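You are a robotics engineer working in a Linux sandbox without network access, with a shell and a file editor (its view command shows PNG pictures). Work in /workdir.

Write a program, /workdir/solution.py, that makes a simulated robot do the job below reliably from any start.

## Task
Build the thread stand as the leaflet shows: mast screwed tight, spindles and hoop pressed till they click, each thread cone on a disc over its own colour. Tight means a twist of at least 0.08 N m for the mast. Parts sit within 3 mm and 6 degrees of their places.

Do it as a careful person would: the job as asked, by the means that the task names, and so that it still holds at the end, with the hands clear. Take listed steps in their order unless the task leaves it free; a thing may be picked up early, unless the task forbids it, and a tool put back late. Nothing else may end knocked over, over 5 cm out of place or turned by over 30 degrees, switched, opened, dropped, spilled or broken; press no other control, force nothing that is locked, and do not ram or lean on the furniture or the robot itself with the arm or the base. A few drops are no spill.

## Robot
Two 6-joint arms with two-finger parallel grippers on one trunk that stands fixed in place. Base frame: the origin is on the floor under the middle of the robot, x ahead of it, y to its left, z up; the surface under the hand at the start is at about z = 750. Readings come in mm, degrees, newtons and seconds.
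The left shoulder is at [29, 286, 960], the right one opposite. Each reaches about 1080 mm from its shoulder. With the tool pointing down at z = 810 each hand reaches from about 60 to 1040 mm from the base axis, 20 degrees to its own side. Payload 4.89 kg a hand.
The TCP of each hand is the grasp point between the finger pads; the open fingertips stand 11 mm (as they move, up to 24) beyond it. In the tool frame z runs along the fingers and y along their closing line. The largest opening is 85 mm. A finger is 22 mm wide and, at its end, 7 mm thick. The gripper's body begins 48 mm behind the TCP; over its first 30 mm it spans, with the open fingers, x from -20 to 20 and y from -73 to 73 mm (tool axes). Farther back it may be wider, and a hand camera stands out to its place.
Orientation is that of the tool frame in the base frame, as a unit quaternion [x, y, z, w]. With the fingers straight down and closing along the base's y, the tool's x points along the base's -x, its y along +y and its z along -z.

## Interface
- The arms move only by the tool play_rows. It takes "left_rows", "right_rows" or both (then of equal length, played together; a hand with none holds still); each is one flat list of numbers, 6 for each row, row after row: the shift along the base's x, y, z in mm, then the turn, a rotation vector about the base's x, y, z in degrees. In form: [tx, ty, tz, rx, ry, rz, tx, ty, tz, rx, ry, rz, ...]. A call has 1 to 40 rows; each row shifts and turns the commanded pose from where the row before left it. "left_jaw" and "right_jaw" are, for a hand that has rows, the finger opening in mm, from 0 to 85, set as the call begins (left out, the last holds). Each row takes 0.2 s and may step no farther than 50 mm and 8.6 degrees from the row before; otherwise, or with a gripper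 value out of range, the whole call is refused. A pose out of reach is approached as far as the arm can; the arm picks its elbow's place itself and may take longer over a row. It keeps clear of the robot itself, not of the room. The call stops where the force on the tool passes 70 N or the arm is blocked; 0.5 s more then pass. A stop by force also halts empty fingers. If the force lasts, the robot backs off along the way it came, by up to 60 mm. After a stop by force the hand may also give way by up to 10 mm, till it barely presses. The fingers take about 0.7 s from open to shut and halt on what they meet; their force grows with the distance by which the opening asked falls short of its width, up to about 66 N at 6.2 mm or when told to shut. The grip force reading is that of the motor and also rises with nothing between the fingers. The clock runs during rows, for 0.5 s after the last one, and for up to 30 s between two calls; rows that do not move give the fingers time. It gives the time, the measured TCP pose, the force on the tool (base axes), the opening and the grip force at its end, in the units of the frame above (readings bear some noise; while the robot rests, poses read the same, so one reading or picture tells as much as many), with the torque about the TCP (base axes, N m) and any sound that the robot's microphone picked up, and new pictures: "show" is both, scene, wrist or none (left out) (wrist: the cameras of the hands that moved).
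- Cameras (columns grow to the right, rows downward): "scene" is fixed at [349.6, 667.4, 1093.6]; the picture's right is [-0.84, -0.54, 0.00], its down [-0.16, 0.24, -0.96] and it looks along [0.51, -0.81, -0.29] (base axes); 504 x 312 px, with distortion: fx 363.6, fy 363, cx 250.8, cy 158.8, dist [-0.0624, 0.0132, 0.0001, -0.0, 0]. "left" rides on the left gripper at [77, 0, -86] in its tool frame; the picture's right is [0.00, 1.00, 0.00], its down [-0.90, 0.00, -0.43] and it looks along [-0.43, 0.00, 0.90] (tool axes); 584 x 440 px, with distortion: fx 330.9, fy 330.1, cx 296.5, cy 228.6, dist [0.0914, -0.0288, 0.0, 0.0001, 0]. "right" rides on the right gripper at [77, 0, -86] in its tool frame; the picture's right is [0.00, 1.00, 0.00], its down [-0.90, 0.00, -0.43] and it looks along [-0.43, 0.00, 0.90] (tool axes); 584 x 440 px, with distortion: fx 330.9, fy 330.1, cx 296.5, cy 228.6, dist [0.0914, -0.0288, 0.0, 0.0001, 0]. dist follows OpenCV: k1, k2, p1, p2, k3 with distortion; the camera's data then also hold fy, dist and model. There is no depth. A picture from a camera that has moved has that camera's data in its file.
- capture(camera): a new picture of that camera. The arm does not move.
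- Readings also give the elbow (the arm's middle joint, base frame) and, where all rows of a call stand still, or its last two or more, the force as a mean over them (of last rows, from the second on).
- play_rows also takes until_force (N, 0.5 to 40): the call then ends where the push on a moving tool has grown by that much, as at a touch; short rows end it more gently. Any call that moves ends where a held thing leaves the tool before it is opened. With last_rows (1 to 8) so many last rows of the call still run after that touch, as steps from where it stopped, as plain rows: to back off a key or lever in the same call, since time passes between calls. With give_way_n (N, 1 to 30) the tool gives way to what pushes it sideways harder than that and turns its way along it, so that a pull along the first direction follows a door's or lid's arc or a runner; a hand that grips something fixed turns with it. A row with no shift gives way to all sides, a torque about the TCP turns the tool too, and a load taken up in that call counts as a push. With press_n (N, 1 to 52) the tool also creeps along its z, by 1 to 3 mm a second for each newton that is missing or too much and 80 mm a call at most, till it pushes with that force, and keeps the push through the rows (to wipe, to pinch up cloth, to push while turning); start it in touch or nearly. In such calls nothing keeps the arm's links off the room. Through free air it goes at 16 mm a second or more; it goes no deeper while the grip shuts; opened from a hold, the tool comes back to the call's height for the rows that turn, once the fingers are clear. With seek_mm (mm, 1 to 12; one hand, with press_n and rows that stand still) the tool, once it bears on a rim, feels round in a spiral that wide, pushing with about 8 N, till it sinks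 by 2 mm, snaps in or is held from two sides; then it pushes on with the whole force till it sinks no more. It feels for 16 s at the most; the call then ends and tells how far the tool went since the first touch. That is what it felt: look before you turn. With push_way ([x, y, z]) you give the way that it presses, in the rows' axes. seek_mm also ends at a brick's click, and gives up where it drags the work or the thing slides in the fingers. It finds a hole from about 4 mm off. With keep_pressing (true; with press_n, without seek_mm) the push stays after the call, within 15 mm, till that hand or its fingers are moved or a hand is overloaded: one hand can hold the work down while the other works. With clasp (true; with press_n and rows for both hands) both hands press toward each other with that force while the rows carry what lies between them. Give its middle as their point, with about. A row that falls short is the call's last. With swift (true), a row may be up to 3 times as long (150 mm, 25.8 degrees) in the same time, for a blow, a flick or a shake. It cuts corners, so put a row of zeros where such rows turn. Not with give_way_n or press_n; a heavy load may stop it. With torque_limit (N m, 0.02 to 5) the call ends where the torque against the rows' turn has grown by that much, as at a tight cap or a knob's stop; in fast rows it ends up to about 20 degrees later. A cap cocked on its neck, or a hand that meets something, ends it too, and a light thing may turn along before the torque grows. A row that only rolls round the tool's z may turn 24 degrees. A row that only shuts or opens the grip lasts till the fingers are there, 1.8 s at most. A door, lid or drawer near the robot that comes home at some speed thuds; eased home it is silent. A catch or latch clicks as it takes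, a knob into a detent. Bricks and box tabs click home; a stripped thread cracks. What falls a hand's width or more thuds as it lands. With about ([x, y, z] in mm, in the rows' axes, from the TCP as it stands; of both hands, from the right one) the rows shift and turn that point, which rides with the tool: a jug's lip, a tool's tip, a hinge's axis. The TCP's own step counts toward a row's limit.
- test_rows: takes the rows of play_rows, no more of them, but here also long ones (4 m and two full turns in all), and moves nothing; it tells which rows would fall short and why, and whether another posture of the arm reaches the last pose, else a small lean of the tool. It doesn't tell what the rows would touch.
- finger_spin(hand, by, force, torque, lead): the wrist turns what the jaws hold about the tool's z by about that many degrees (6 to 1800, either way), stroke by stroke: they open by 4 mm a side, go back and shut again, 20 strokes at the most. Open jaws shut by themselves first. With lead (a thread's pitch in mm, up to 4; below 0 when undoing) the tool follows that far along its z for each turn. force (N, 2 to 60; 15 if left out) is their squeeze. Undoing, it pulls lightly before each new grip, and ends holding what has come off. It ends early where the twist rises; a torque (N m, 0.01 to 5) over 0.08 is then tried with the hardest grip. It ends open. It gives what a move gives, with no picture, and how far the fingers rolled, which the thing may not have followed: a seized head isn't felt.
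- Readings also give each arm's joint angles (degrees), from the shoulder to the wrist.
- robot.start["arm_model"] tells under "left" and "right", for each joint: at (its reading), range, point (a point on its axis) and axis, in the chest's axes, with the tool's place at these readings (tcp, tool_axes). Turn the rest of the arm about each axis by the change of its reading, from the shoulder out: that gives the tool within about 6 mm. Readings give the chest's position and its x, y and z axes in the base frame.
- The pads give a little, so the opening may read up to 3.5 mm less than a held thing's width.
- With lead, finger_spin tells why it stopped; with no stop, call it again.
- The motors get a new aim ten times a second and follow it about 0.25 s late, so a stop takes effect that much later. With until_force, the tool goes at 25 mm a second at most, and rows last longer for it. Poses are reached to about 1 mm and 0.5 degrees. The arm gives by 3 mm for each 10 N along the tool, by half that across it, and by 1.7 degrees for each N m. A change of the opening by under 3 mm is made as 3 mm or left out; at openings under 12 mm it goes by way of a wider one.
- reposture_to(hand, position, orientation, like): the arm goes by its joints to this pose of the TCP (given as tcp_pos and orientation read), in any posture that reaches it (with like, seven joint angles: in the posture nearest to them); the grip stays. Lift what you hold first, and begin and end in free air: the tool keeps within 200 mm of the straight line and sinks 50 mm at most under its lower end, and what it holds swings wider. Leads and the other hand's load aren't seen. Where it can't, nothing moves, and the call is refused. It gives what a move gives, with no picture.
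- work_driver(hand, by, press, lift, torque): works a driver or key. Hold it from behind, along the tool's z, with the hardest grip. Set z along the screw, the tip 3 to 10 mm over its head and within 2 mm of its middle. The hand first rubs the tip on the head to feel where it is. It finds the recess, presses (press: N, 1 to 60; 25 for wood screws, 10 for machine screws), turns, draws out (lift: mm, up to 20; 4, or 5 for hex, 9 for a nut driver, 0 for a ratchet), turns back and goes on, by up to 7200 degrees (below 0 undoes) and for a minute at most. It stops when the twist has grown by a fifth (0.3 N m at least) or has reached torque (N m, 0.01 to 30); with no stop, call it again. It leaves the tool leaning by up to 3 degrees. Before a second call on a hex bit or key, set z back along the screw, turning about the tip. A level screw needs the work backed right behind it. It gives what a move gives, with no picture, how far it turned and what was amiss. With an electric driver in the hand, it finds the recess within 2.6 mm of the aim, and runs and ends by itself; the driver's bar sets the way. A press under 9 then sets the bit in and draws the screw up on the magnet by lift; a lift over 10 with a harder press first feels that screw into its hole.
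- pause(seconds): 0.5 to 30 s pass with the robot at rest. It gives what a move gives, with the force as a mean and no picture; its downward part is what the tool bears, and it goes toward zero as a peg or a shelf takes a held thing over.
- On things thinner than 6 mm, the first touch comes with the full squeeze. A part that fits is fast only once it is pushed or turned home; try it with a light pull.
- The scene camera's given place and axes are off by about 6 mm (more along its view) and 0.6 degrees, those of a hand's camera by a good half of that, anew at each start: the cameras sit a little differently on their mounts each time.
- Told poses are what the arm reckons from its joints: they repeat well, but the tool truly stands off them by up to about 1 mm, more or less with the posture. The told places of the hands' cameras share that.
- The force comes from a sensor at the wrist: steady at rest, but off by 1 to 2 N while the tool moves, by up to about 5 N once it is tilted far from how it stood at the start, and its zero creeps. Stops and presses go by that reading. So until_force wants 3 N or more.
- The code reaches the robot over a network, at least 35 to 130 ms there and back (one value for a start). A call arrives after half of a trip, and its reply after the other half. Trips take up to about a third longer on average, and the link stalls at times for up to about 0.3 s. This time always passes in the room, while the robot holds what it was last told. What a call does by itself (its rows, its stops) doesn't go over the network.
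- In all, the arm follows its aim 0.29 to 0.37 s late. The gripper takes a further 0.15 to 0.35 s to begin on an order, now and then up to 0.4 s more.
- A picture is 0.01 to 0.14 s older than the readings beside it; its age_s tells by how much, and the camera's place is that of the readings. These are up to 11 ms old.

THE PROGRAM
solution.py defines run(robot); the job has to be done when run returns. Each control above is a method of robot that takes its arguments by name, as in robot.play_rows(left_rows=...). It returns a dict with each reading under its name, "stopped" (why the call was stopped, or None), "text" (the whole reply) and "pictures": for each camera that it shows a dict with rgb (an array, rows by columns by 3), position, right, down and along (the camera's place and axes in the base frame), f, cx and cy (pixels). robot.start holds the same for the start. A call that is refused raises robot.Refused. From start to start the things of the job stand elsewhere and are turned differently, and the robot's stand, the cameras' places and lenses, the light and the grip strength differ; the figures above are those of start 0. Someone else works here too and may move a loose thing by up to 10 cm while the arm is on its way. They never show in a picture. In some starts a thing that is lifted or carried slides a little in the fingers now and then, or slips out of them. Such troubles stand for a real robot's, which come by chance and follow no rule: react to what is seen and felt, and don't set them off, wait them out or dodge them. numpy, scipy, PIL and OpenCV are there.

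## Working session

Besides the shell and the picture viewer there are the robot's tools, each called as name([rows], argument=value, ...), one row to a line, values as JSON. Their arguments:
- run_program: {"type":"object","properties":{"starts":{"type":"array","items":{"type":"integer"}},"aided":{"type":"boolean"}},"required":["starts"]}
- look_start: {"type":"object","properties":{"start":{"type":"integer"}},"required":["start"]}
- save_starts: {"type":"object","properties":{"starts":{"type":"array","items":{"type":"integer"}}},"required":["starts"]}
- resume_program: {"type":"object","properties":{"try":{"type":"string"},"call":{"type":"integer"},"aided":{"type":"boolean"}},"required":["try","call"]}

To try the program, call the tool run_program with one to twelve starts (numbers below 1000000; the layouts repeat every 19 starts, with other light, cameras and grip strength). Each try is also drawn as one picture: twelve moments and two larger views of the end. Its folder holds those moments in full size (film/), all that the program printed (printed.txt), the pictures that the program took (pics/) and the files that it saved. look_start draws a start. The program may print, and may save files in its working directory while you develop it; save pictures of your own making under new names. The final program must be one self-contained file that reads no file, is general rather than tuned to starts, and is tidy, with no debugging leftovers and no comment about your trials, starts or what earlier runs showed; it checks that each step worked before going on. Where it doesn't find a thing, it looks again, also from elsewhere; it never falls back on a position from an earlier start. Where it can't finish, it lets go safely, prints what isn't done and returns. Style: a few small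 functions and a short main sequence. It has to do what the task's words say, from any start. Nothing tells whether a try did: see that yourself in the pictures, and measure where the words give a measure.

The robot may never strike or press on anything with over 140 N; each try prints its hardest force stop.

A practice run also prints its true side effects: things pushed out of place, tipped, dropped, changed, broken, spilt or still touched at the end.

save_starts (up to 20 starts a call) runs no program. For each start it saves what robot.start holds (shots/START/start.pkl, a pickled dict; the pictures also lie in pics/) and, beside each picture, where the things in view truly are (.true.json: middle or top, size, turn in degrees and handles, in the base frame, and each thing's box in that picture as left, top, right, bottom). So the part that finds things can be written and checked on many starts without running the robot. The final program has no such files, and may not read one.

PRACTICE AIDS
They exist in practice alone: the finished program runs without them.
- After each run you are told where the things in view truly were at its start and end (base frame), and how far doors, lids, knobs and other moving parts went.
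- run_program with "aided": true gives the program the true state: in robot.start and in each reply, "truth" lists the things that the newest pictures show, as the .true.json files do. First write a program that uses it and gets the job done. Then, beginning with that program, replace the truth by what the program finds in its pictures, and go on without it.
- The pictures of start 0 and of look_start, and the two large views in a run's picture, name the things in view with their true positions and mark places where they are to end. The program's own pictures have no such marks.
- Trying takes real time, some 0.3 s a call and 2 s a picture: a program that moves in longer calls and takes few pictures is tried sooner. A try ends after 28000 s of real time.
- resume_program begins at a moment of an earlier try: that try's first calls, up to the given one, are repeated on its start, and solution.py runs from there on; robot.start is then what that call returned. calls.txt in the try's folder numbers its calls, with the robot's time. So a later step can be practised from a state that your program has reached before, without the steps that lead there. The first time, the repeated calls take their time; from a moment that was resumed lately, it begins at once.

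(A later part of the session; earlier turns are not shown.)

View /workdir/tmp/a.png

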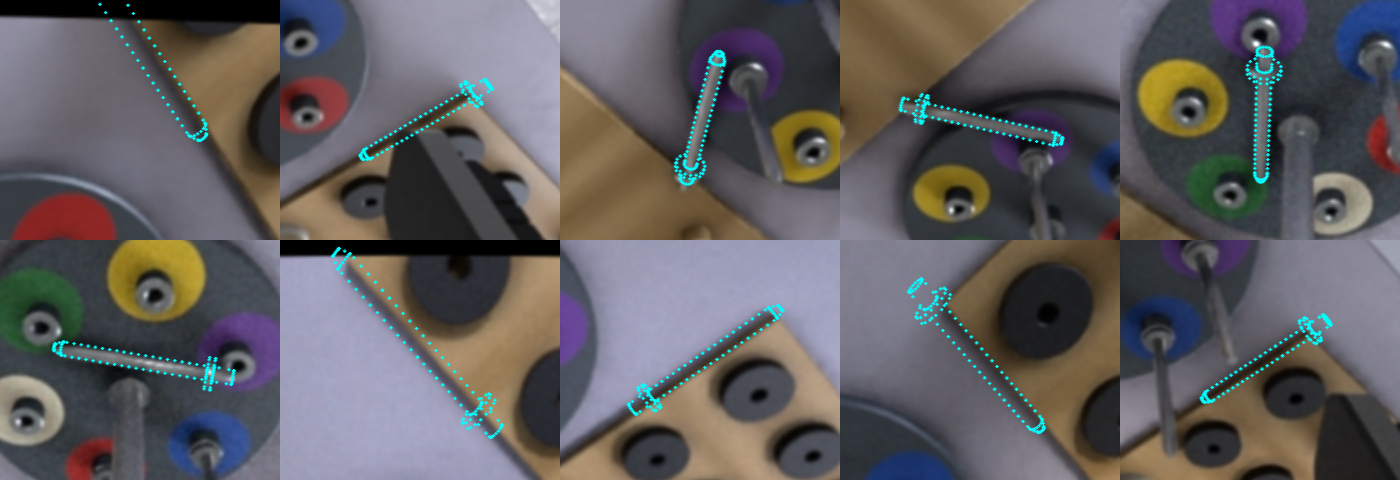

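```bash
cd /workdir; wc -l src/*.py; cat src/a_head.py src/b_parts.py src/c_see.py
```

```text
   66 src/a_head.py
  137 src/b_parts.py
  130 src/c_see.py
  211 src/d_find.py
  169 src/e_arm.py
  472 src/f_job.py
 1185 total
"""Builds the thread stand: mast, six spindles, six discs, six cones by colour, hoop.

Lengths are mm, angles degrees, forces N. Every part is a turned shape that is found by laying its
outline on the edges in the hand cameras' pictures. A pose is a pair (position, rotation).
"""
import copy
import itertools

import cv2
import numpy as np
from scipy.optimize import least_squares
from scipy.spatial.transform import Rotation as Rot

UP = np.array([0., 0., 1.])
TABLE, TRAY = 750., 758.
PLAY = 16
FAINT = .2


class Trouble(Exception):
    """A step did not work."""


def unit(v):
    return v / np.maximum(np.linalg.norm(v, axis=-1, keepdims=True), 1e-9)


def grid(*ranges):
    return np.stack(np.meshgrid(*ranges, indexing='ij'), -1).reshape(-1, len(ranges)).astype(float)


def turn(vector):
    return Rot.from_rotvec(vector, degrees=True)


def spin(heading):
    return turn(np.multiply.outer(heading, UP))


def level(heading):
    return spin(heading).apply([1, 0, 0])


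def swing(axis):
    """The shortest turn that takes the vertical to an axis."""
    return Rot.from_quat([-axis[1], axis[0], 0, 1.000001 + axis[2]])


def lean(axis):
    return np.degrees(np.arccos(np.clip(axis[..., 2], -1, 1)))


def pointing(heading, tilt=0.):
    """The fingers down, tilted forward, and then turned to a heading."""
    return spin(heading) * turn(np.multiply.outer(180. - tilt, [0, 1, 0]))


def heading_of(tool):
    q = (tool * pointing(0).inv()).as_quat(canonical=True)
    return np.degrees(2 * np.arctan2(q[..., 2], q[..., 3]))


def inverse(pose):
    return -pose[1].inv().apply(pose[0]), pose[1].inv()


# ---------------------------------------------------------------- the parts

def circle(centre, radius, count):
    """Points on a level circle, and its tangents there."""
    angles = np.arange(count) * 360 / count
    return centre + radius * level(angles), level(angles + 90)


class Shape:
    """A turned part, given by the (height, radius) corners of its profile from foot to top.

    rings are further circles that show on it; marks are edges that repeat every period degrees.
    It is gripped from its top at the height grip, from its side at the height waist. On the stand its
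    foot begins to engage entry above its seat and rests, before it is screwed, pressed or let slide,
    rest above it. It stands on one of floors, and counts as seen from a likeness of match on.
    """

    def __init__(self, name, profile, rings=(), marks=(), period=10, grip=0, waist=0, entry=0, rest=0,
                 floors=(TRAY, TABLE), match=.5):
        self.name, self.profile, self.period = name, np.array(profile, np.float32), period
        self.grip, self.waist, self.entry, self.rest, self.floors, self.match = grip, waist, entry, rest, floors, match
        self.height, self.radius = float(profile[-1][0]), float(max(r for _, r in [*profile, *rings]))
        self.width = 2 * np.interp(grip, *self.profile.T)
        self.marks = [np.vstack(arrays) for arrays in zip(*marks, (np.zeros((0, 3)),) * 2)]
        edges = []
        for z, r in [*profile, *rings]:
            count = int(np.clip(r, 16, 48))
            edges += [(z, r, (k + .5) * 2 * np.pi / count, 0, 0) for k in range(count)]
        for (z0, r0), (z1, r1) in zip(profile, profile[1:]):
            count = int((z1 - z0) / 4)
            edges += [(z0 + (z1 - z0) * t, r0 + (r1 - r0) * t, 0, side, (r1 - r0) / (z1 - z0))
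                      for t in (np.arange(count) + .5) / max(count, 1) for side in (-1, 1)]
        self.edges = np.array(edges, np.float32)
        low, ring = self.edges[:, 0] < self.height / 2, self.edges[:, 3] == 0
        self.ends = low & ring, ~low & ring
        walls = [(z, np.interp(z, *self.profile.T)) for z in np.arange(self.height - 10, 0, -10)]
        self.cloud = np.vstack([circle(z * UP, r, int(np.clip(r * .7, 6, 40)))[0] for z, r in [*profile, *rings, *walls]])

    def outline(self, foot, axis, eye, pick=slice(None)):
        """Edge points and tangents as seen from eye, and which are in sight, for many poses at once."""
        z, r, angle, side, slope = self.edges[pick].T
        foot, axis = np.float32(foot), np.float32(axis)
        to_eye = np.float32(eye) - foot
        high = (to_eye * axis).sum(-1, keepdims=True)
        far = np.linalg.norm(to_eye - high * axis, axis=-1, keepdims=True)
        u = unit(to_eye - high * axis)
        frame = np.stack([u, np.cross(axis, u), axis], -2)
        graze = (r + slope * (high - z)) / np.maximum(far, 1e-3)
        angle = angle + side * np.arccos(np.clip(graze, -1, 1))
        cos, sin, ring = np.cos(angle), np.sin(angle), 1 - side * side
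        points = np.stack([r * cos, r * sin, z + 0 * cos], -1)
        tangents = np.stack([slope * cos - ring * sin, slope * sin + ring * cos, side * side + 0 * cos], -1)
        seen = (ring > 0) | (np.abs(graze) < 1)
        ray = unit(np.stack([far, 0 * far, high], -1) - points)
        for step in (1.5, 5, 12, 25, 50):
            x, y, h = np.moveaxis(points + step * ray, -1, 0)
            seen &= np.hypot(x, y) > np.interp(h, *self.profile.T, left=0, right=0) - .2
        return foot[..., None, :] + points @ frame, tangents @ frame, seen


PLATE = 14.5
SOCKETS = 64 * level(60. * np.arange(6))
PATCHES = [circle(69 * way + PLATE * UP, 26, 40) for way in unit(SOCKETS)]
SPOKES = [(np.outer(np.arange(18, 60, 4), level(a)) + side * level(a + 90) + 4.2 * UP, np.tile(level(a), (11, 1)))
          for a in (0, 120, 240) for side in (-1.8, 1.8)]

BASE = Shape('base', [(0, 100), (PLATE, 100), (PLATE + .1, 12), (28, 12)], marks=PATCHES, period=60, grip=28, match=.3)
MAST = Shape('mast', [(0, 7.8), (170, 7.8), (170.1, 4), (179.5, 4), (181, 2.7)],
             grip=126, waist=80, entry=8, rest=8, floors=(TRAY,), match=.33)
SPINDLE = Shape('spindle', [(0, 4), (10.9, 4), (11, 9), (14.3, 9), (14.4, 3.9), (97.5, 3.9), (102, 2)],
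                grip=76, waist=34, entry=11, rest=6, floors=(TRAY + 4,), match=.25)
DISC = Shape('disc', [(0, 21), (10, 21)], [(10, 4.8)], grip=6, entry=87, rest=28, match=.55)
CONE = Shape('cone', [(0, 21), (6, 21), (6.1, 17.7), (58, 16.8), (61, 10), (69, 10)], [(69, 4.7)],
             grip=52, waist=18, entry=77, match=.42)
HOOP = Shape('hoop', [(0, 12), (25, 12)], [(4.2, 62.2), (4.2, 65.4)], marks=SPOKES, period=120,
             grip=20, entry=12, rest=1.5, match=.45)
RODS = MAST, SPINDLE


class Part:
    """A shape at a pose, which is that of the middle of its foot. A cone has its patch's number as colour."""

    def __init__(self, shape, foot, rotation=Rot.identity(), colour=None):
        self.shape, self.foot, self.rotation, self.colour = shape, np.array(foot, float), rotation, colour
        self.pose, self.axis = (self.foot, rotation), rotation.apply(UP)
        self.middle = self.foot + self.axis * shape.height / 2

    def points(self, local):
        return self.foot + self.rotation.apply(local)

    def carried(self, pose):
        """The part, given in the axes of that pose, in the outer axes."""
        return Part(self.shape, pose[0] + pose[1].apply(self.foot), pose[1] * self.rotation, self.colour)

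    def moved(self, change):
        """Shifted by change[:3] and turned about its middle by change[3:]."""
        foot = self.middle + change[:3] + turn(change[3:]).apply(self.foot - self.middle)
        return Part(self.shape, foot, turn(change[3:]) * self.rotation, self.colour)

    def raised(self, height):
        return self.moved(np.r_[height * UP, 0, 0, 0])

    def turned(self, angle):
        return self.moved(np.r_[0, 0, 0, angle * self.axis])

    def marks(self):
        points, tangents = self.shape.marks
        return self.points(points), self.rotation.apply(tangents), np.ones(len(points), bool)

    def outline(self, eye):
        return [np.concatenate(pair) for pair in zip(self.shape.outline(self.foot, self.axis, eye), self.marks())]

    def cloud(self):
        return self.points(self.shape.cloud)


def hand_boxes(opening):
    """The gripper as boxes in the tool frame, each as (lowest corner, highest corner), fingers first."""
    y, tip = opening / 2, fingertip(opening)
    finger = [((-11, y, tip - 12), (11, y + 9, tip)), ((-11, y, tip - 38), (11, y + 14, tip - 12)),
              ((-19, y + 3, tip - 58), (19, y + 31, tip - 38)), ((-19, y + 3, -62), (19, 48 + y * .6, tip - 58))]
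    fingers = [box for a, b in finger for box in ((a, b), ((a[0], -b[1], a[2]), (b[0], -a[1], b[2])))]
    body = [((-20, -61 - y * .28, -100), (20, 61 + y * .28, -48)), ((-38, -27, -190), (38, 27, -78)),
            ((-27, -38, -190), (27, 38, -78)), ((-54, -18, -118), (-30, 18, -81)), ((38, -14, -112), (97, 14, -80))]
    return np.array(fingers + body, float)


def lattice(boxes, count=2):
    """Points throughout boxes; with a count of 2 their corners."""
    return np.vstack([grid(*np.linspace(*box, count).T) for box in boxes])


def fingertip(opening):
    """How far the fingertips stand beyond the TCP."""
    return np.sqrt(57 ** 2 - (opening / 2 - 5) ** 2) - 32.5


# ---------------------------------------------------------------- seeing

class View:
    """A hand camera's picture, with its edge directions and with the fingers masked out."""

    def __init__(self, picture, pose, opening, mount):
        self.picture, self.pose = picture, pose
        self.lens = np.array([[picture['f'], 0, picture['cx']], [0, picture['fy'], picture['cy']], [0, 0, 1]])
        raw = np.dstack([picture['rgb'], np.full(picture['rgb'].shape[:2], 255, np.uint8)])
        raw = cv2.undistort(raw, self.lens, np.array(picture['dist']))
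        self.image = cv2.GaussianBlur(np.float32(raw[..., :3]), (0, 0), .7)
        self.image *= 120 / np.percentile(self.image, 70)
        self.free = np.float32(cv2.erode(raw[..., 3], np.ones((5, 5))) > 250)
        self.remount(mount)
        for box in hand_boxes(opening)[:8]:
            self.hide(pose[0] + pose[1].apply(lattice([box])))
        gx, gy = (cv2.Sobel(self.image, -1, k, 1 - k) / 8 for k in (1, 0))
        power = (gx * gx + gy * gy).sum(2)
        noise = 3 * np.median(power) + 2
        grain = np.dstack([(gy * gy - gx * gx).sum(2), -2 * (gx * gy).sum(2)]) / (power + noise)[..., None]
        self.fine, self.coarse = (cv2.GaussianBlur(np.float32(grain), (0, 0), blur) for blur in (.5, 1.6))

    def remount(self, mount):
        """Corrects the camera's told place by a shift and a turn in its own axes."""
        axes = Rot.from_matrix([self.picture[k] for k in ('right', 'down', 'along')])
        self.eye = self.picture['position'] + axes.inv().apply(mount[:3])
        self.matrix = (self.lens @ (turn(mount[3:]) * axes).as_matrix()).T

    def riding(self):
        """The same view in the axes of the tool."""
        view = copy.copy(self)
        view.eye, view.matrix = self.pose[1].inv().apply(self.eye - self.pose[0]), self.pose[1].as_matrix().T @ self.matrix
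        return view

    def project(self, points):
        q = (points - self.eye.astype(points.dtype)) @ self.matrix.astype(points.dtype)
        return q[..., :2] / np.maximum(q[..., 2:], 5)

    def sample(self, image, uv):
        values = cv2.remap(image, np.float32(uv).reshape(len(uv), -1, 2), None, cv2.INTER_LINEAR)
        return values.reshape(uv.shape[:-1] + image.shape[2:])

    def hide(self, points):
        hull = cv2.convexHull(np.int32(np.round(self.project(points))))
        cv2.fillConvexPoly(self.free, hull, 0)
        cv2.polylines(self.free, [hull], True, 0, 4)

    def signs(self, colour):
        """Where the picture has about this colour or, with none given, where it has edges."""
        if colour is None:
            return np.float32(cv2.blur(np.linalg.norm(self.fine, axis=2), (9, 9)) > .3)
        return cv2.dilate(np.float32(np.linalg.norm(tint(self.image) - tint(colour), axis=2) < .16), np.ones((5, 5)))


def tint(colour):
    """A colour without its brightness."""
    return unit(np.asarray(colour) + 10.)


def colour_at(points, views):
    """The median colour over the last but one axis of points and over the views that show them."""
    colours = [np.where(view.sample(view.free, uv)[..., None] > .9, view.sample(view.image, uv), np.nan)
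               for view in views for uv in [view.project(points)]]
    return np.ma.median(np.ma.masked_invalid(np.concatenate(colours, -2)), -2).filled(255)


def likeness(outline, views, sharpness='fine'):
    """How well the pictures' edges run along outline(eye): 1 at best, about 0 by chance."""
    total = weight = 0
    for view in views:
        points, tangents, seen = outline(view.eye)
        uv = view.project(points)
        du, dv = np.moveaxis(view.project(points + tangents) - uv, -1, 0)
        grain, free = view.sample(getattr(view, sharpness), uv), view.sample(view.free, uv)
        length = np.hypot(du, dv) + 1e-6
        total += (seen * free * (grain[..., 0] * (du * du - dv * dv) + grain[..., 1] * 2 * du * dv) / length).sum(-1)
        weight += (seen * (.15 + .85 * free) * length).sum(-1)
    return total / (weight + 1e-6)


def nearest_edges(view, points, tangents, seen, reach):
    """For each outline point the edge pixel across it, the direction across and a weight."""
    uv = view.project(points)
    along = unit(view.project(points + tangents) - uv)
    across = along[:, ::-1] * [1, -1]
    steps = np.arange(-reach - 1, reach + 1.01, .5)
    line = uv[:, None] + steps[:, None] * across[:, None]
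    profile = sum(view.sample(view.image, line + k * along[:, None]) for k in (-1.2, 0, 1.2)) / 3
    slope = np.linalg.norm(profile[:, 2:] - profile[:, :-2], axis=2)
    before, here, after = slope[:, :-2], slope[:, 1:-1], slope[:, 2:]
    peak = (here >= before) & (here >= after)
    best = np.arange(len(uv)), np.argmax(here * peak * np.exp(-(steps[2:-2] / reach) ** 2), 1)
    a, b, c = before[best], here[best], after[best]
    offset = steps[2:-2][best[1]] + .25 * np.clip((a - c) / np.minimum(a - 2 * b + c, -1e-6), -1, 1)
    weight = seen * view.sample(view.free, uv) * peak[best] * np.clip((b - 1.5) / 5, 0, 1)
    return uv + offset[:, None] * across, across, weight


def fit_edges(outline, views, ways, reaches):
    """The change, made up of the rows of ways, that lays outline(change, view) on the pictures' edges."""
    x = np.zeros(len(ways))
    for reach in reaches:
        edges = [nearest_edges(view, *outline(x @ ways, view), reach) for view in views]

        def misses(x):
            points = [outline(x @ ways, view)[0] for view in views]
            return np.concatenate([((view.project(p) - uv) * across).sum(1) * weight
                                   for view, p, (uv, across, weight) in zip(views, points, edges)] + [x])

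        def slopes(x):
            here = misses(x)
            return np.transpose([(misses(x + step) - here) / .05 for step in np.eye(len(x)) * .05])

        x = least_squares(misses, x, slopes, loss='soft_l1', f_scale=reach / 8, max_nfev=4).x
    return x @ ways


def freedom(*spreads):
    """Ways to move: how far a part is expected to shift along and turn about x, y and z."""
    return np.diag(spreads)[np.flatnonzero(spreads)]


def refine(part, views, ways, reaches=(4, 2.5, 1.5)):
    return part.moved(fit_edges(lambda change, view: part.moved(change).outline(view.eye), views, ways, reaches))


def is_seen(part, views, match=FAINT):
    return likeness(part.outline, views) > match
```

```bash
cd /workdir; cat src/d_find.py
```

```text
# ---------------------------------------------------------------- finding

def scores(shape, feet, axes, views, pick=slice(None), sharpness='coarse'):
    """The likeness of the picked edges of a shape at each of many poses."""
    return np.concatenate([likeness(lambda eye: shape.outline(feet[k:k + 4000], axes[k:k + 4000], eye, pick), views, sharpness)
                           for k in range(0, len(feet), 4000)] + [[]])


def end_scores(shape, feet, axes, views, sharpness):
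    """The likeness with the weight on foot and top."""
    picks = zip((*shape.ends, slice(None)), (.25, .25, .5))
    return sum(weight * scores(shape, feet, axes, views, pick, sharpness) for pick, weight in picks)


def side_scores(shape, middles, axes, along, views, sharpness='coarse'):
    """How well both sides of a rod show at these distances from its middle."""
    axes = np.float32(axes)[..., None, :]
    points = np.float32(middles)[:, None] + np.float32(along)[:, None] * axes
    return np.min([likeness(lambda eye: (points + side * unit(np.cross(axes, points - np.float32(eye))), axes, 1), views, sharpness)
                   for side in np.float32([-.5, .5]) * np.float32(shape.width)], 0)


def rod_scores(shape, middles, axes, along, views, sharpness='coarse'):
    """The same, less what goes on beyond its ends: a tray's edge has two sides too."""
    beyond = [side_scores(shape, middles, axes, way * (shape.height / 2 + np.arange(10, 40, 4)), views, sharpness) for way in (-1, 1)]
    return side_scores(shape, middles, axes, along, views, sharpness) - np.max(beyond, 0).clip(0)


def stands_out(part, views):
    along = np.linspace(-.4, .4, 20) * part.shape.height
    return part.shape not in RODS or rod_scores(part.shape, part.middle[None], part.axis, along, views, 'fine')[0] > .12


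def best_apart(shape, feet, axes, score, count, gap):
    """The parts at the poses that score best, no two of them within a gap of each other."""
    found, middles = [], feet + axes * shape.height / 2
    while np.isfinite(score).any() and len(found) < count:
        best = np.argmax(score)
        found.append(Part(shape, feet[best], swing(axes[best])))
        score = np.where(np.linalg.norm(middles - middles[best], axis=1) > gap, score, -np.inf)
    return found


def best_poses(shape, feet, axes, views, count):
    """The parts that match best among these poses."""
    keep = np.argsort(-scores(shape, feet, axes, views, slice(None, None, 5)))[:4000]
    return best_apart(shape, feet[keep], axes[keep], scores(shape, feet[keep], axes[keep], views), count, 15)


def orient(part, views):
    """The part turned about its axis so that its marks match."""
    if len(part.shape.marks[0]) == 0:
        return part
    angles = np.arange(-part.shape.period / 2, part.shape.period / 2, 2)
    return max(map(part.turned, angles), key=lambda p: likeness(lambda eye: p.marks(), views, 'coarse'))


def directions(leans, step):
    return np.vstack([spin(np.linspace(0, 360, int(360 * np.sin(np.radians(a)) / step) + 1, endpoint=False))
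                      .apply(turn([0, a, 0]).apply(UP)) for a in leans])


def resting_poses(shape, spots, floors, axes, signs=()):
    """Poses in which the shape rests on a floor; with signs, as (view, map), only where most of them show one."""
    heights, radii = shape.profile.T
    rises = np.max((shape.height / 2 - heights) * axes[:, 2:] + radii * np.hypot(*axes[:, :2].T)[:, None], 1).round(1)
    feet, turned = [], []
    for floor, rise in itertools.product(floors, np.unique(rises)):
        middles = np.c_[spots, np.full(len(spots), floor + rise)]
        if signs:
            middles = middles[sum(view.sample(view.free * (2 * sign - 1), view.project(middles)) for view, sign in signs) > .5]
        for axis in axes[rises == rise]:
            feet.append(np.float32(middles - axis * shape.height / 2))
            turned.append(np.tile(np.float32(axis), (len(middles), 1)))
    return np.vstack(feet), np.vstack(turned)


def spots_round(centre, radius, step=3):
    spots = grid(*[np.arange(-radius, radius + 1, step)] * 2)
    return centre[:2] + spots[np.hypot(*spots.T) <= radius]


def find_base(view, like):
    """What looks most like the base in a picture, turned nearest to like."""
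    poses = resting_poses(BASE, spots_round(np.array([750, 0]), 340, 4), [TABLE], UP[None])
    bases = [orient(Part(BASE, plate.foot, like), [view]) for plate in best_poses(BASE, *poses, [view], 4)]
    bases = [refine(base, [view], freedom(5, 5, 3, 0, 0, 3), (6, 3, 2)) for base in bases]
    return max(bases, key=lambda base: likeness(base.outline, [view]))


def calibrate(base, mount, views, doubt):
    """The base and the camera's true place on its mount, fitted together to views from all round."""
    def outline(change, view):
        view.remount(mount + change[6:])
        return base.moved(change[:6]).outline(view.eye)

    base = Part(BASE, [*base.foot[:2], TABLE], base.rotation)
    change = fit_edges(outline, views, doubt * freedom(10, 10, 0, 0, 0, 5, 8, 8, 12, 1, 1, 1), (9, 6, 3, 2, 1.5))
    for view in views:
        view.remount(mount + change[6:])
    return base.moved(change[:6]), mount + change[6:]


def patch_colours(base, views):
    spots = np.stack([circle(69 * way + PLATE * UP, 21, 12)[0] for way in unit(SOCKETS)])
    return colour_at(base.points(spots.reshape(-1, 3)).reshape(spots.shape), views)


def cone_colour(cone, views, colours):
    """The number of the patch that has the colour of this cone's thread."""
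    thread = cone.points(np.vstack([circle(z * UP, 10, 6)[0] for z in (25, 35, 45)]))
    return int(np.argmin(np.linalg.norm(tint(colours) - tint(colour_at(thread, views)), axis=1)))


def overlap(a, b):
    """Whether two fitted parts claim the same room."""
    spines = [p.points(np.outer(np.linspace(.1, .9, 12) * p.shape.height, UP)) for p in (a, b)]
    gap = np.linalg.norm(spines[0][:, None] - spines[1], axis=2).min()
    return gap < max(.38 * (a.shape.width + b.shape.width), 7)


def settle(part, views):
    """The part fitted to the views: upright on a floor, unless it matches clearly better when tipped."""
    shape = part.shape
    if shape in (DISC, HOOP) and part.foot[2] < TRAY + 5:
        poses = resting_poses(shape, spots_round(part.middle, 6, 1.5), shape.floors, directions((0, 5, 10, 16, 22), 6))
        part = best_poses(shape, *poses, views, 1)[0]
    tipped = refine(orient(part, views), views, freedom(3, 3, 1.5, 8, 8, 3 * (shape is HOOP)))
    floor = min(shape.floors, key=lambda floor: abs(floor - tipped.foot[2]))
    upright = Part(shape, [*tipped.middle[:2], floor], swing(tipped.axis).inv() * tipped.rotation)
    upright = refine(upright, views, freedom(2, 2, 0, 0, 0, 0), (2, 1.5))
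    is_tipped = max(np.radians(lean(tipped.axis)) * max(2 * shape.radius, shape.height), abs(floor - tipped.foot[2])) > 6
    return tipped if is_tipped and likeness(tipped.outline, views) > likeness(upright.outline, views) + .04 else upright


def settle_rod(rod, views):
    """A rod that lies about level, fitted to the views: first its sides, then its ends and which is which."""
    shape, across = rod.shape, unit(np.cross(UP, rod.axis))
    aside, up, yaw, pitch = grid(np.arange(-4.5, 5, 1.5), np.arange(-8, 9, 2), np.arange(-8, 9, 2), np.arange(-24, 25, 3)).T[..., None]
    middles, axes = rod.middle + aside * across + up * UP, turn(yaw * UP + pitch * across).apply(rod.axis)
    score = side_scores(shape, middles, axes, np.linspace(-.4, .4, 10) * shape.height, views)
    rod = best_apart(shape, middles - axes * shape.height / 2, axes, score, 1, 0)[0]
    along, way = grid(np.arange(-30, 31), [1, -1]).T[..., None]
    for _ in range(2):
        feet, axes = rod.middle + (along - way * shape.height / 2) * rod.axis, way * rod.axis
        rod = best_apart(shape, feet, axes, end_scores(shape, feet, axes, views, 'fine'), 1, 0)[0]
        rod = refine(rod, views, freedom(2, 2, 2, 3, 3, 3), (2.5, 1.5))
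    return rod


def lying_rods(shape, views, centre, count):
    """The best matches for a rod that lies or leans on something round a place."""
    spots = grid(np.arange(-220, 221, 15), np.arange(-220, 221, 2), TABLE + shape.width / 2 + np.arange(0, 31, 6))
    spots, piece, poses = spots[np.hypot(*spots[:, :2].T) < 220], np.arange(-15, 16, 10), []
    for heading in np.arange(0., 180, 6):
        middles = spin(heading).apply(spots) + centre * [1, 1, 0]
        middles = middles[np.argsort(-side_scores(shape, middles, level(heading), piece, views))[:300]]
        poses.append(np.c_[middles, np.tile(level(heading), (len(middles), 1))])
    middles, axes = np.hsplit(np.vstack(poses), 2)
    score = rod_scores(shape, middles, axes, np.linspace(-.25, .25, 12) * shape.height, views)
    return [settle_rod(rod, views) for rod in best_apart(shape, middles - axes * shape.height / 2, axes, score, 2 * count + 6, 30)]


def resting_parts(shape, views, centre, count, floors, axes, signs=()):
    """The best matches for a part that rests on a floor round a place."""
    poses = resting_poses(shape, spots_round(centre, 230), floors, axes, signs)
    return [settle(part, views) for part in best_poses(shape, *poses, views, 2 * count + 4)]


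def borne_out(parts, views, known):
    """Those of the parts that the pictures bear out and that are none of those known, the best first."""
    found = []
    for part in sorted(parts, key=lambda part: -likeness(part.outline, views)):
        if is_seen(part, views, part.shape.match) and stands_out(part, views) and not any(overlap(part, other) for other in found + known):
            found.append(part)
    return found


def find_parts(shape, views, centre, count, known, colours):
    """Up to count parts of a shape round a place: first those that stand, then those that lean or lie."""
    found = borne_out(resting_parts(shape, views, centre, count, shape.floors, UP[None]), views, known)[:count]
    axes = {CONE: directions((20, 35, 50, 65, 80, 93), 14), DISC: directions((0, 15, 30, 50), 15), HOOP: directions((7, 14), 6)}
    for colour in range(6) if shape is CONE else [None]:
        taken = [cone_colour(part, views, colours) for part in found if shape is CONE] + [part.colour for part in known]
        if len(found) < count and (colour is None or colour not in taken):
            left = count - len(found) if colour is None else 1
            signs = [(view, view.signs(None if colour is None else colours[colour])) for view in views]
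            parts = (lying_rods(shape, views, centre, left) if shape in RODS else
                     resting_parts(shape, views, centre, left, (TABLE, TRAY, TABLE + PLATE), axes[shape], signs))
            found += borne_out(parts, views, found + known)[:left]
    for cone in found if shape is CONE else []:
        cone.colour = cone_colour(cone, views, colours)
    return found


def fit_load(load, views):
    """The load as views in the tool's axes show it, slid and swivelled between the pads, and how much better that matches."""
    def best_of(ways, sharpness):
        slide, swivel, aside = ways.T
        pad, turns = min(10, load.middle[2]) * UP, turn(np.outer(swivel, [0, 1, 0]))
        feet = pad + turns.apply(load.foot - pad - np.outer(slide, load.axis)) + np.outer(aside, [0, 1, 0])
        score = end_scores(shape, feet, turns.apply(load.axis), views, sharpness) - .003 * np.abs(ways) @ [1, 1 + 30 / shape.height, 1]
        k = np.argmax(score)
        return score[k], ways[k], Part(shape, feet[k], turns[k] * load.rotation, load.colour)

    shape = load.shape
    reach = fingertip(shape.width) - load.points(shape.height * UP)[2]
    near = grid(np.arange(-2.5, 2.6, .5), np.arange(-1.25, 1.3, .25), np.arange(-1.5, 1.6, .5))
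    rough = best_of(grid(np.arange(-6, reach - 3), np.arange(-36, 37), [-1, 0, 1]), 'coarse')[1]
    score, _, fitted = best_of(rough + near, 'fine')
    return fitted, score - best_of(near, 'fine')[0]
```

```bash
cd /workdir; cat src/e_arm.py
```

```text
# ---------------------------------------------------------------- moving

def between(start, end, step):
    """Poses in steps from start (left out) to end; the hand turns by way of heading 0, as its wrist must."""
    headings = [heading_of(pose[1]) for pose in (start, end)]
    leans = [(pose[1] * pointing(h).inv()).as_rotvec(degrees=True) for pose, h in zip((start, end), headings)]
    angle = abs(headings[1] - headings[0]) + np.linalg.norm(leans[1] - leans[0])
    count = int(max(np.linalg.norm(end[0] - start[0]) / step, angle / 8)) + 1
    places, tipped, turned = (np.linspace(a, b, count + 1)[1:] for a, b in ((start[0], end[0]), leans, headings))
    return places, turn(tipped) * pointing(turned)


def raised(pose, height):
    return pose[0] + height * UP, pose[1]


def backed(pose, distance):
    return pose[0] - distance * pose[1].apply(UP), pose[1]


class Arm:
    """One arm with its hand and camera. load is the part that it holds, in the tool frame, and origin where it took that."""

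    def __init__(self, robot, side):
        self.robot, self.side, self.reply = robot, side, robot.start
        self.sign = 1 if side == 'left' else -1
        self.shoulder = np.add(robot.start['chest position'], robot.start['arm_model'][side]['point'][0])
        self.mount, self.colours, self.load, self.origin, self.clicked = np.zeros(6), None, None, None, False

    def read(self, name):
        return np.array(self.reply[f'{self.side}_{name}'])

    @property
    def pose(self):
        return self.read('tcp_pos'), Rot.from_quat(self.read('orientation'))

    @property
    def opening(self):
        return float(np.clip(self.read('grip_width'), 0, 85))

    @property
    def held(self):
        return self.load.carried(self.pose)

    def cloud(self):
        return self.pose[0] + self.pose[1].apply(lattice(hand_boxes(self.opening), 4))

    def look(self):
        picture = self.robot.capture(camera=self.side)['pictures'][self.side]
        return View(picture, self.pose, self.opening, self.mount)

    def play(self, rows, jaw=None, **options):
        """Plays rows and tells why they were stopped, if they were."""
        options[f'{self.side}_rows'] = np.ravel(rows).tolist()
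        if jaw is not None:
            options[f'{self.side}_jaw'] = float(np.clip(jaw, 0, 85))
        self.reply = self.robot.play_rows(**options)
        self.clicked |= 'heard: snap' in self.reply['text']
        if self.load and self.opening < self.load.shape.width - 5:
            name, self.load = self.load.shape.name, None
            raise Trouble(f'the {name} slipped out of the fingers')
        return self.reply['stopped']

    def jaw(self, opening):
        self.play(np.zeros((6, 6)), opening)

    def follow(self, poses, step=35, jaw=None, **options):
        """Goes straight from pose to pose, with a halt at each; tells why it was stopped, if it was."""
        rows, last = [], self.pose
        for pose in poses:
            for place, tool in zip(*between(last, pose, step)):
                rows.append(np.r_[place - last[0], (tool * last[1].inv()).as_rotvec(degrees=True)])
                last = place, tool
            rows += [np.zeros(6)] * 2
        for k in range(0, len(rows), 40):
            stopped = self.play(rows[k:k + 40], jaw, **options)
            if stopped:
                return stopped

    def move(self, *poses, **options):
        stopped = self.follow(poses, **options)
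        if stopped or np.linalg.norm(self.pose[0] - poses[-1][0]) > 25:
            raise Trouble(f'the {self.side} hand did not get to its place: {stopped}')

    def feel(self, pose, step=4.5, force=5):
        """Goes slowly to a pose; True if it touched something on the way."""
        return bool(self.follow([pose], step, until_force=force))

    def wrist(self, places, tools):
        """The middles of the three wrist joints for these poses."""
        fingers = tools.apply(UP)
        last = places - 242 * fingers
        x, y = np.moveaxis(last - self.shoulder, -1, 0)[:2]
        across = level(np.degrees(np.arctan2(y, x) + self.sign * np.arcsin(127 / np.hypot(x, y))) + 90)
        middle = last - 100 * unit(np.cross(fingers, across))
        return np.stack([middle + self.sign * 127 * across, middle, last], -2)

    def reaches(self, places, tools):
        stretch = np.linalg.norm(self.wrist(places, tools)[..., 0, :] - self.shoulder, axis=-1)
        return (stretch < 803) & (np.abs(heading_of(tools)) < 146) & (lean(-tools.apply(UP)) < 62)

    def within_reach(self, pose):
        """The pose, drawn toward the shoulder as far as need be."""
        way = unit((self.shoulder - pose[0]) * [1, 1, 0])
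        return next((p for k in range(0, 400, 5) for p in [(pose[0] + k * way, pose[1])] if self.reaches(*p)), pose)

    def room(self, places, tools, opening, cloud, load=None):
        """For each pose the least distance of hand, wrist and load from the cloud's points and from the table."""
        cloud = cloud[np.linalg.norm(cloud - places[:, None], axis=2).min(0) < 400]
        cloud = np.vstack([cloud, np.zeros(3)])
        local = np.float32((cloud - places[:, None]) @ tools.as_matrix())
        boxes, wrist = np.float32(hand_boxes(opening)), self.wrist(places, tools)
        gaps = [np.linalg.norm(local - np.clip(local, *box), axis=2) for box in boxes]
        gaps += [np.linalg.norm(cloud - wrist[:, k, None], axis=2) - 70 for k in range(3)]
        gaps += [places[:, 2:] + tools.as_matrix()[:, 2] @ lattice(boxes[4:]).T - TRAY,
                 wrist[..., 2] - 70 - TRAY]
        if load:
            x, y, z = np.moveaxis((local - load.foot) @ load.rotation.as_matrix(), -1, 0)
            gaps.append(np.max([np.hypot(x, y) - load.shape.radius, -z, z - load.shape.height], 0))
        return np.hstack(gaps).min(1)

    def travel(self, goal, cloud, jaw=None):
        """Goes up, across and down to a pose, on the shortest of some ways that has room."""
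        start, best = self.pose, (-np.inf, None)
        top = max(start[0][2], goal[0][2])
        aside = np.cross(unit((goal[0] - start[0]) * [1, 1, 0]), UP)
        for rise, bend in sorted(grid([0, 30, 60, 100, 150], [0, 60, -60, 120, -120]), key=lambda w: w[0] + abs(w[1])):
            way = [self.within_reach(raised(pose, top + rise - pose[0][2])) for pose in (start, goal)]
            if bend:
                places, tools = between(*way, 5)
                way.insert(1, (places[len(places) * 2 // 3] + bend * aside, tools[len(places) * 2 // 3]))
            legs = [between(a, b, 12) for a, b in zip(way, way[1:])]
            path = np.vstack([leg[0] for leg in legs]), Rot.concatenate([leg[1] for leg in legs])
            room = self.room(*path, max(jaw or 0, self.opening), cloud, self.load).min() - 100 * (not self.reaches(*path).all())
            best = max(best, (room, way), key=lambda option: option[0])
            if room > 12:
                break
        if best[0] < 2:
            raise Trouble(f'there is no free way for the {self.side} hand')
        way = [b for a, b in zip([start] + best[1], best[1]) if b is not best[1][0] or np.linalg.norm(a[0] - b[0]) > 1]
        self.move(*way, *([goal] if np.linalg.norm(way[-1][0] - goal[0]) > .1 else []), jaw=jaw)

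    def relax(self, unloaded):
        """Gives way till the hand feels no more force than it did in free air."""
        for _ in range(4):
            force = self.read('ft_force') - unloaded
            if np.linalg.norm(force) < 6:
                return
            self.play([np.r_[force * [.15, .15, .35], 0, 0, 0], np.zeros(6), np.zeros(6)])

    def press(self, force):
        """Presses straight down till the force is reached, and eases off again."""
        unloaded = self.read('ft_force')
        self.play(np.zeros((16, 6)), press_n=force, push_way=[0, 0, -1])
        self.relax(unloaded)

    def grip(self, held):
        """Shuts the fingers on a part, which they centre."""
        shape = held.shape
        self.jaw(0 if shape.width < 20 else shape.width - 10)
        if not -4 < self.opening - shape.width < 3:
            raise Trouble(f'the fingers did not get hold of the {shape.name}')
        self.load, self.origin = held.moved(np.r_[0, -held.middle[1], 0, 0, 0, 0]), self.pose

    def let_go(self, back=70):
        """Opens the fingers and draws them away."""
        opening, self.load = (self.load.shape.width if self.load else self.opening) + PLAY, None
        self.jaw(opening)
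        self.move(self.within_reach(backed(self.pose, back)), step=20)
```

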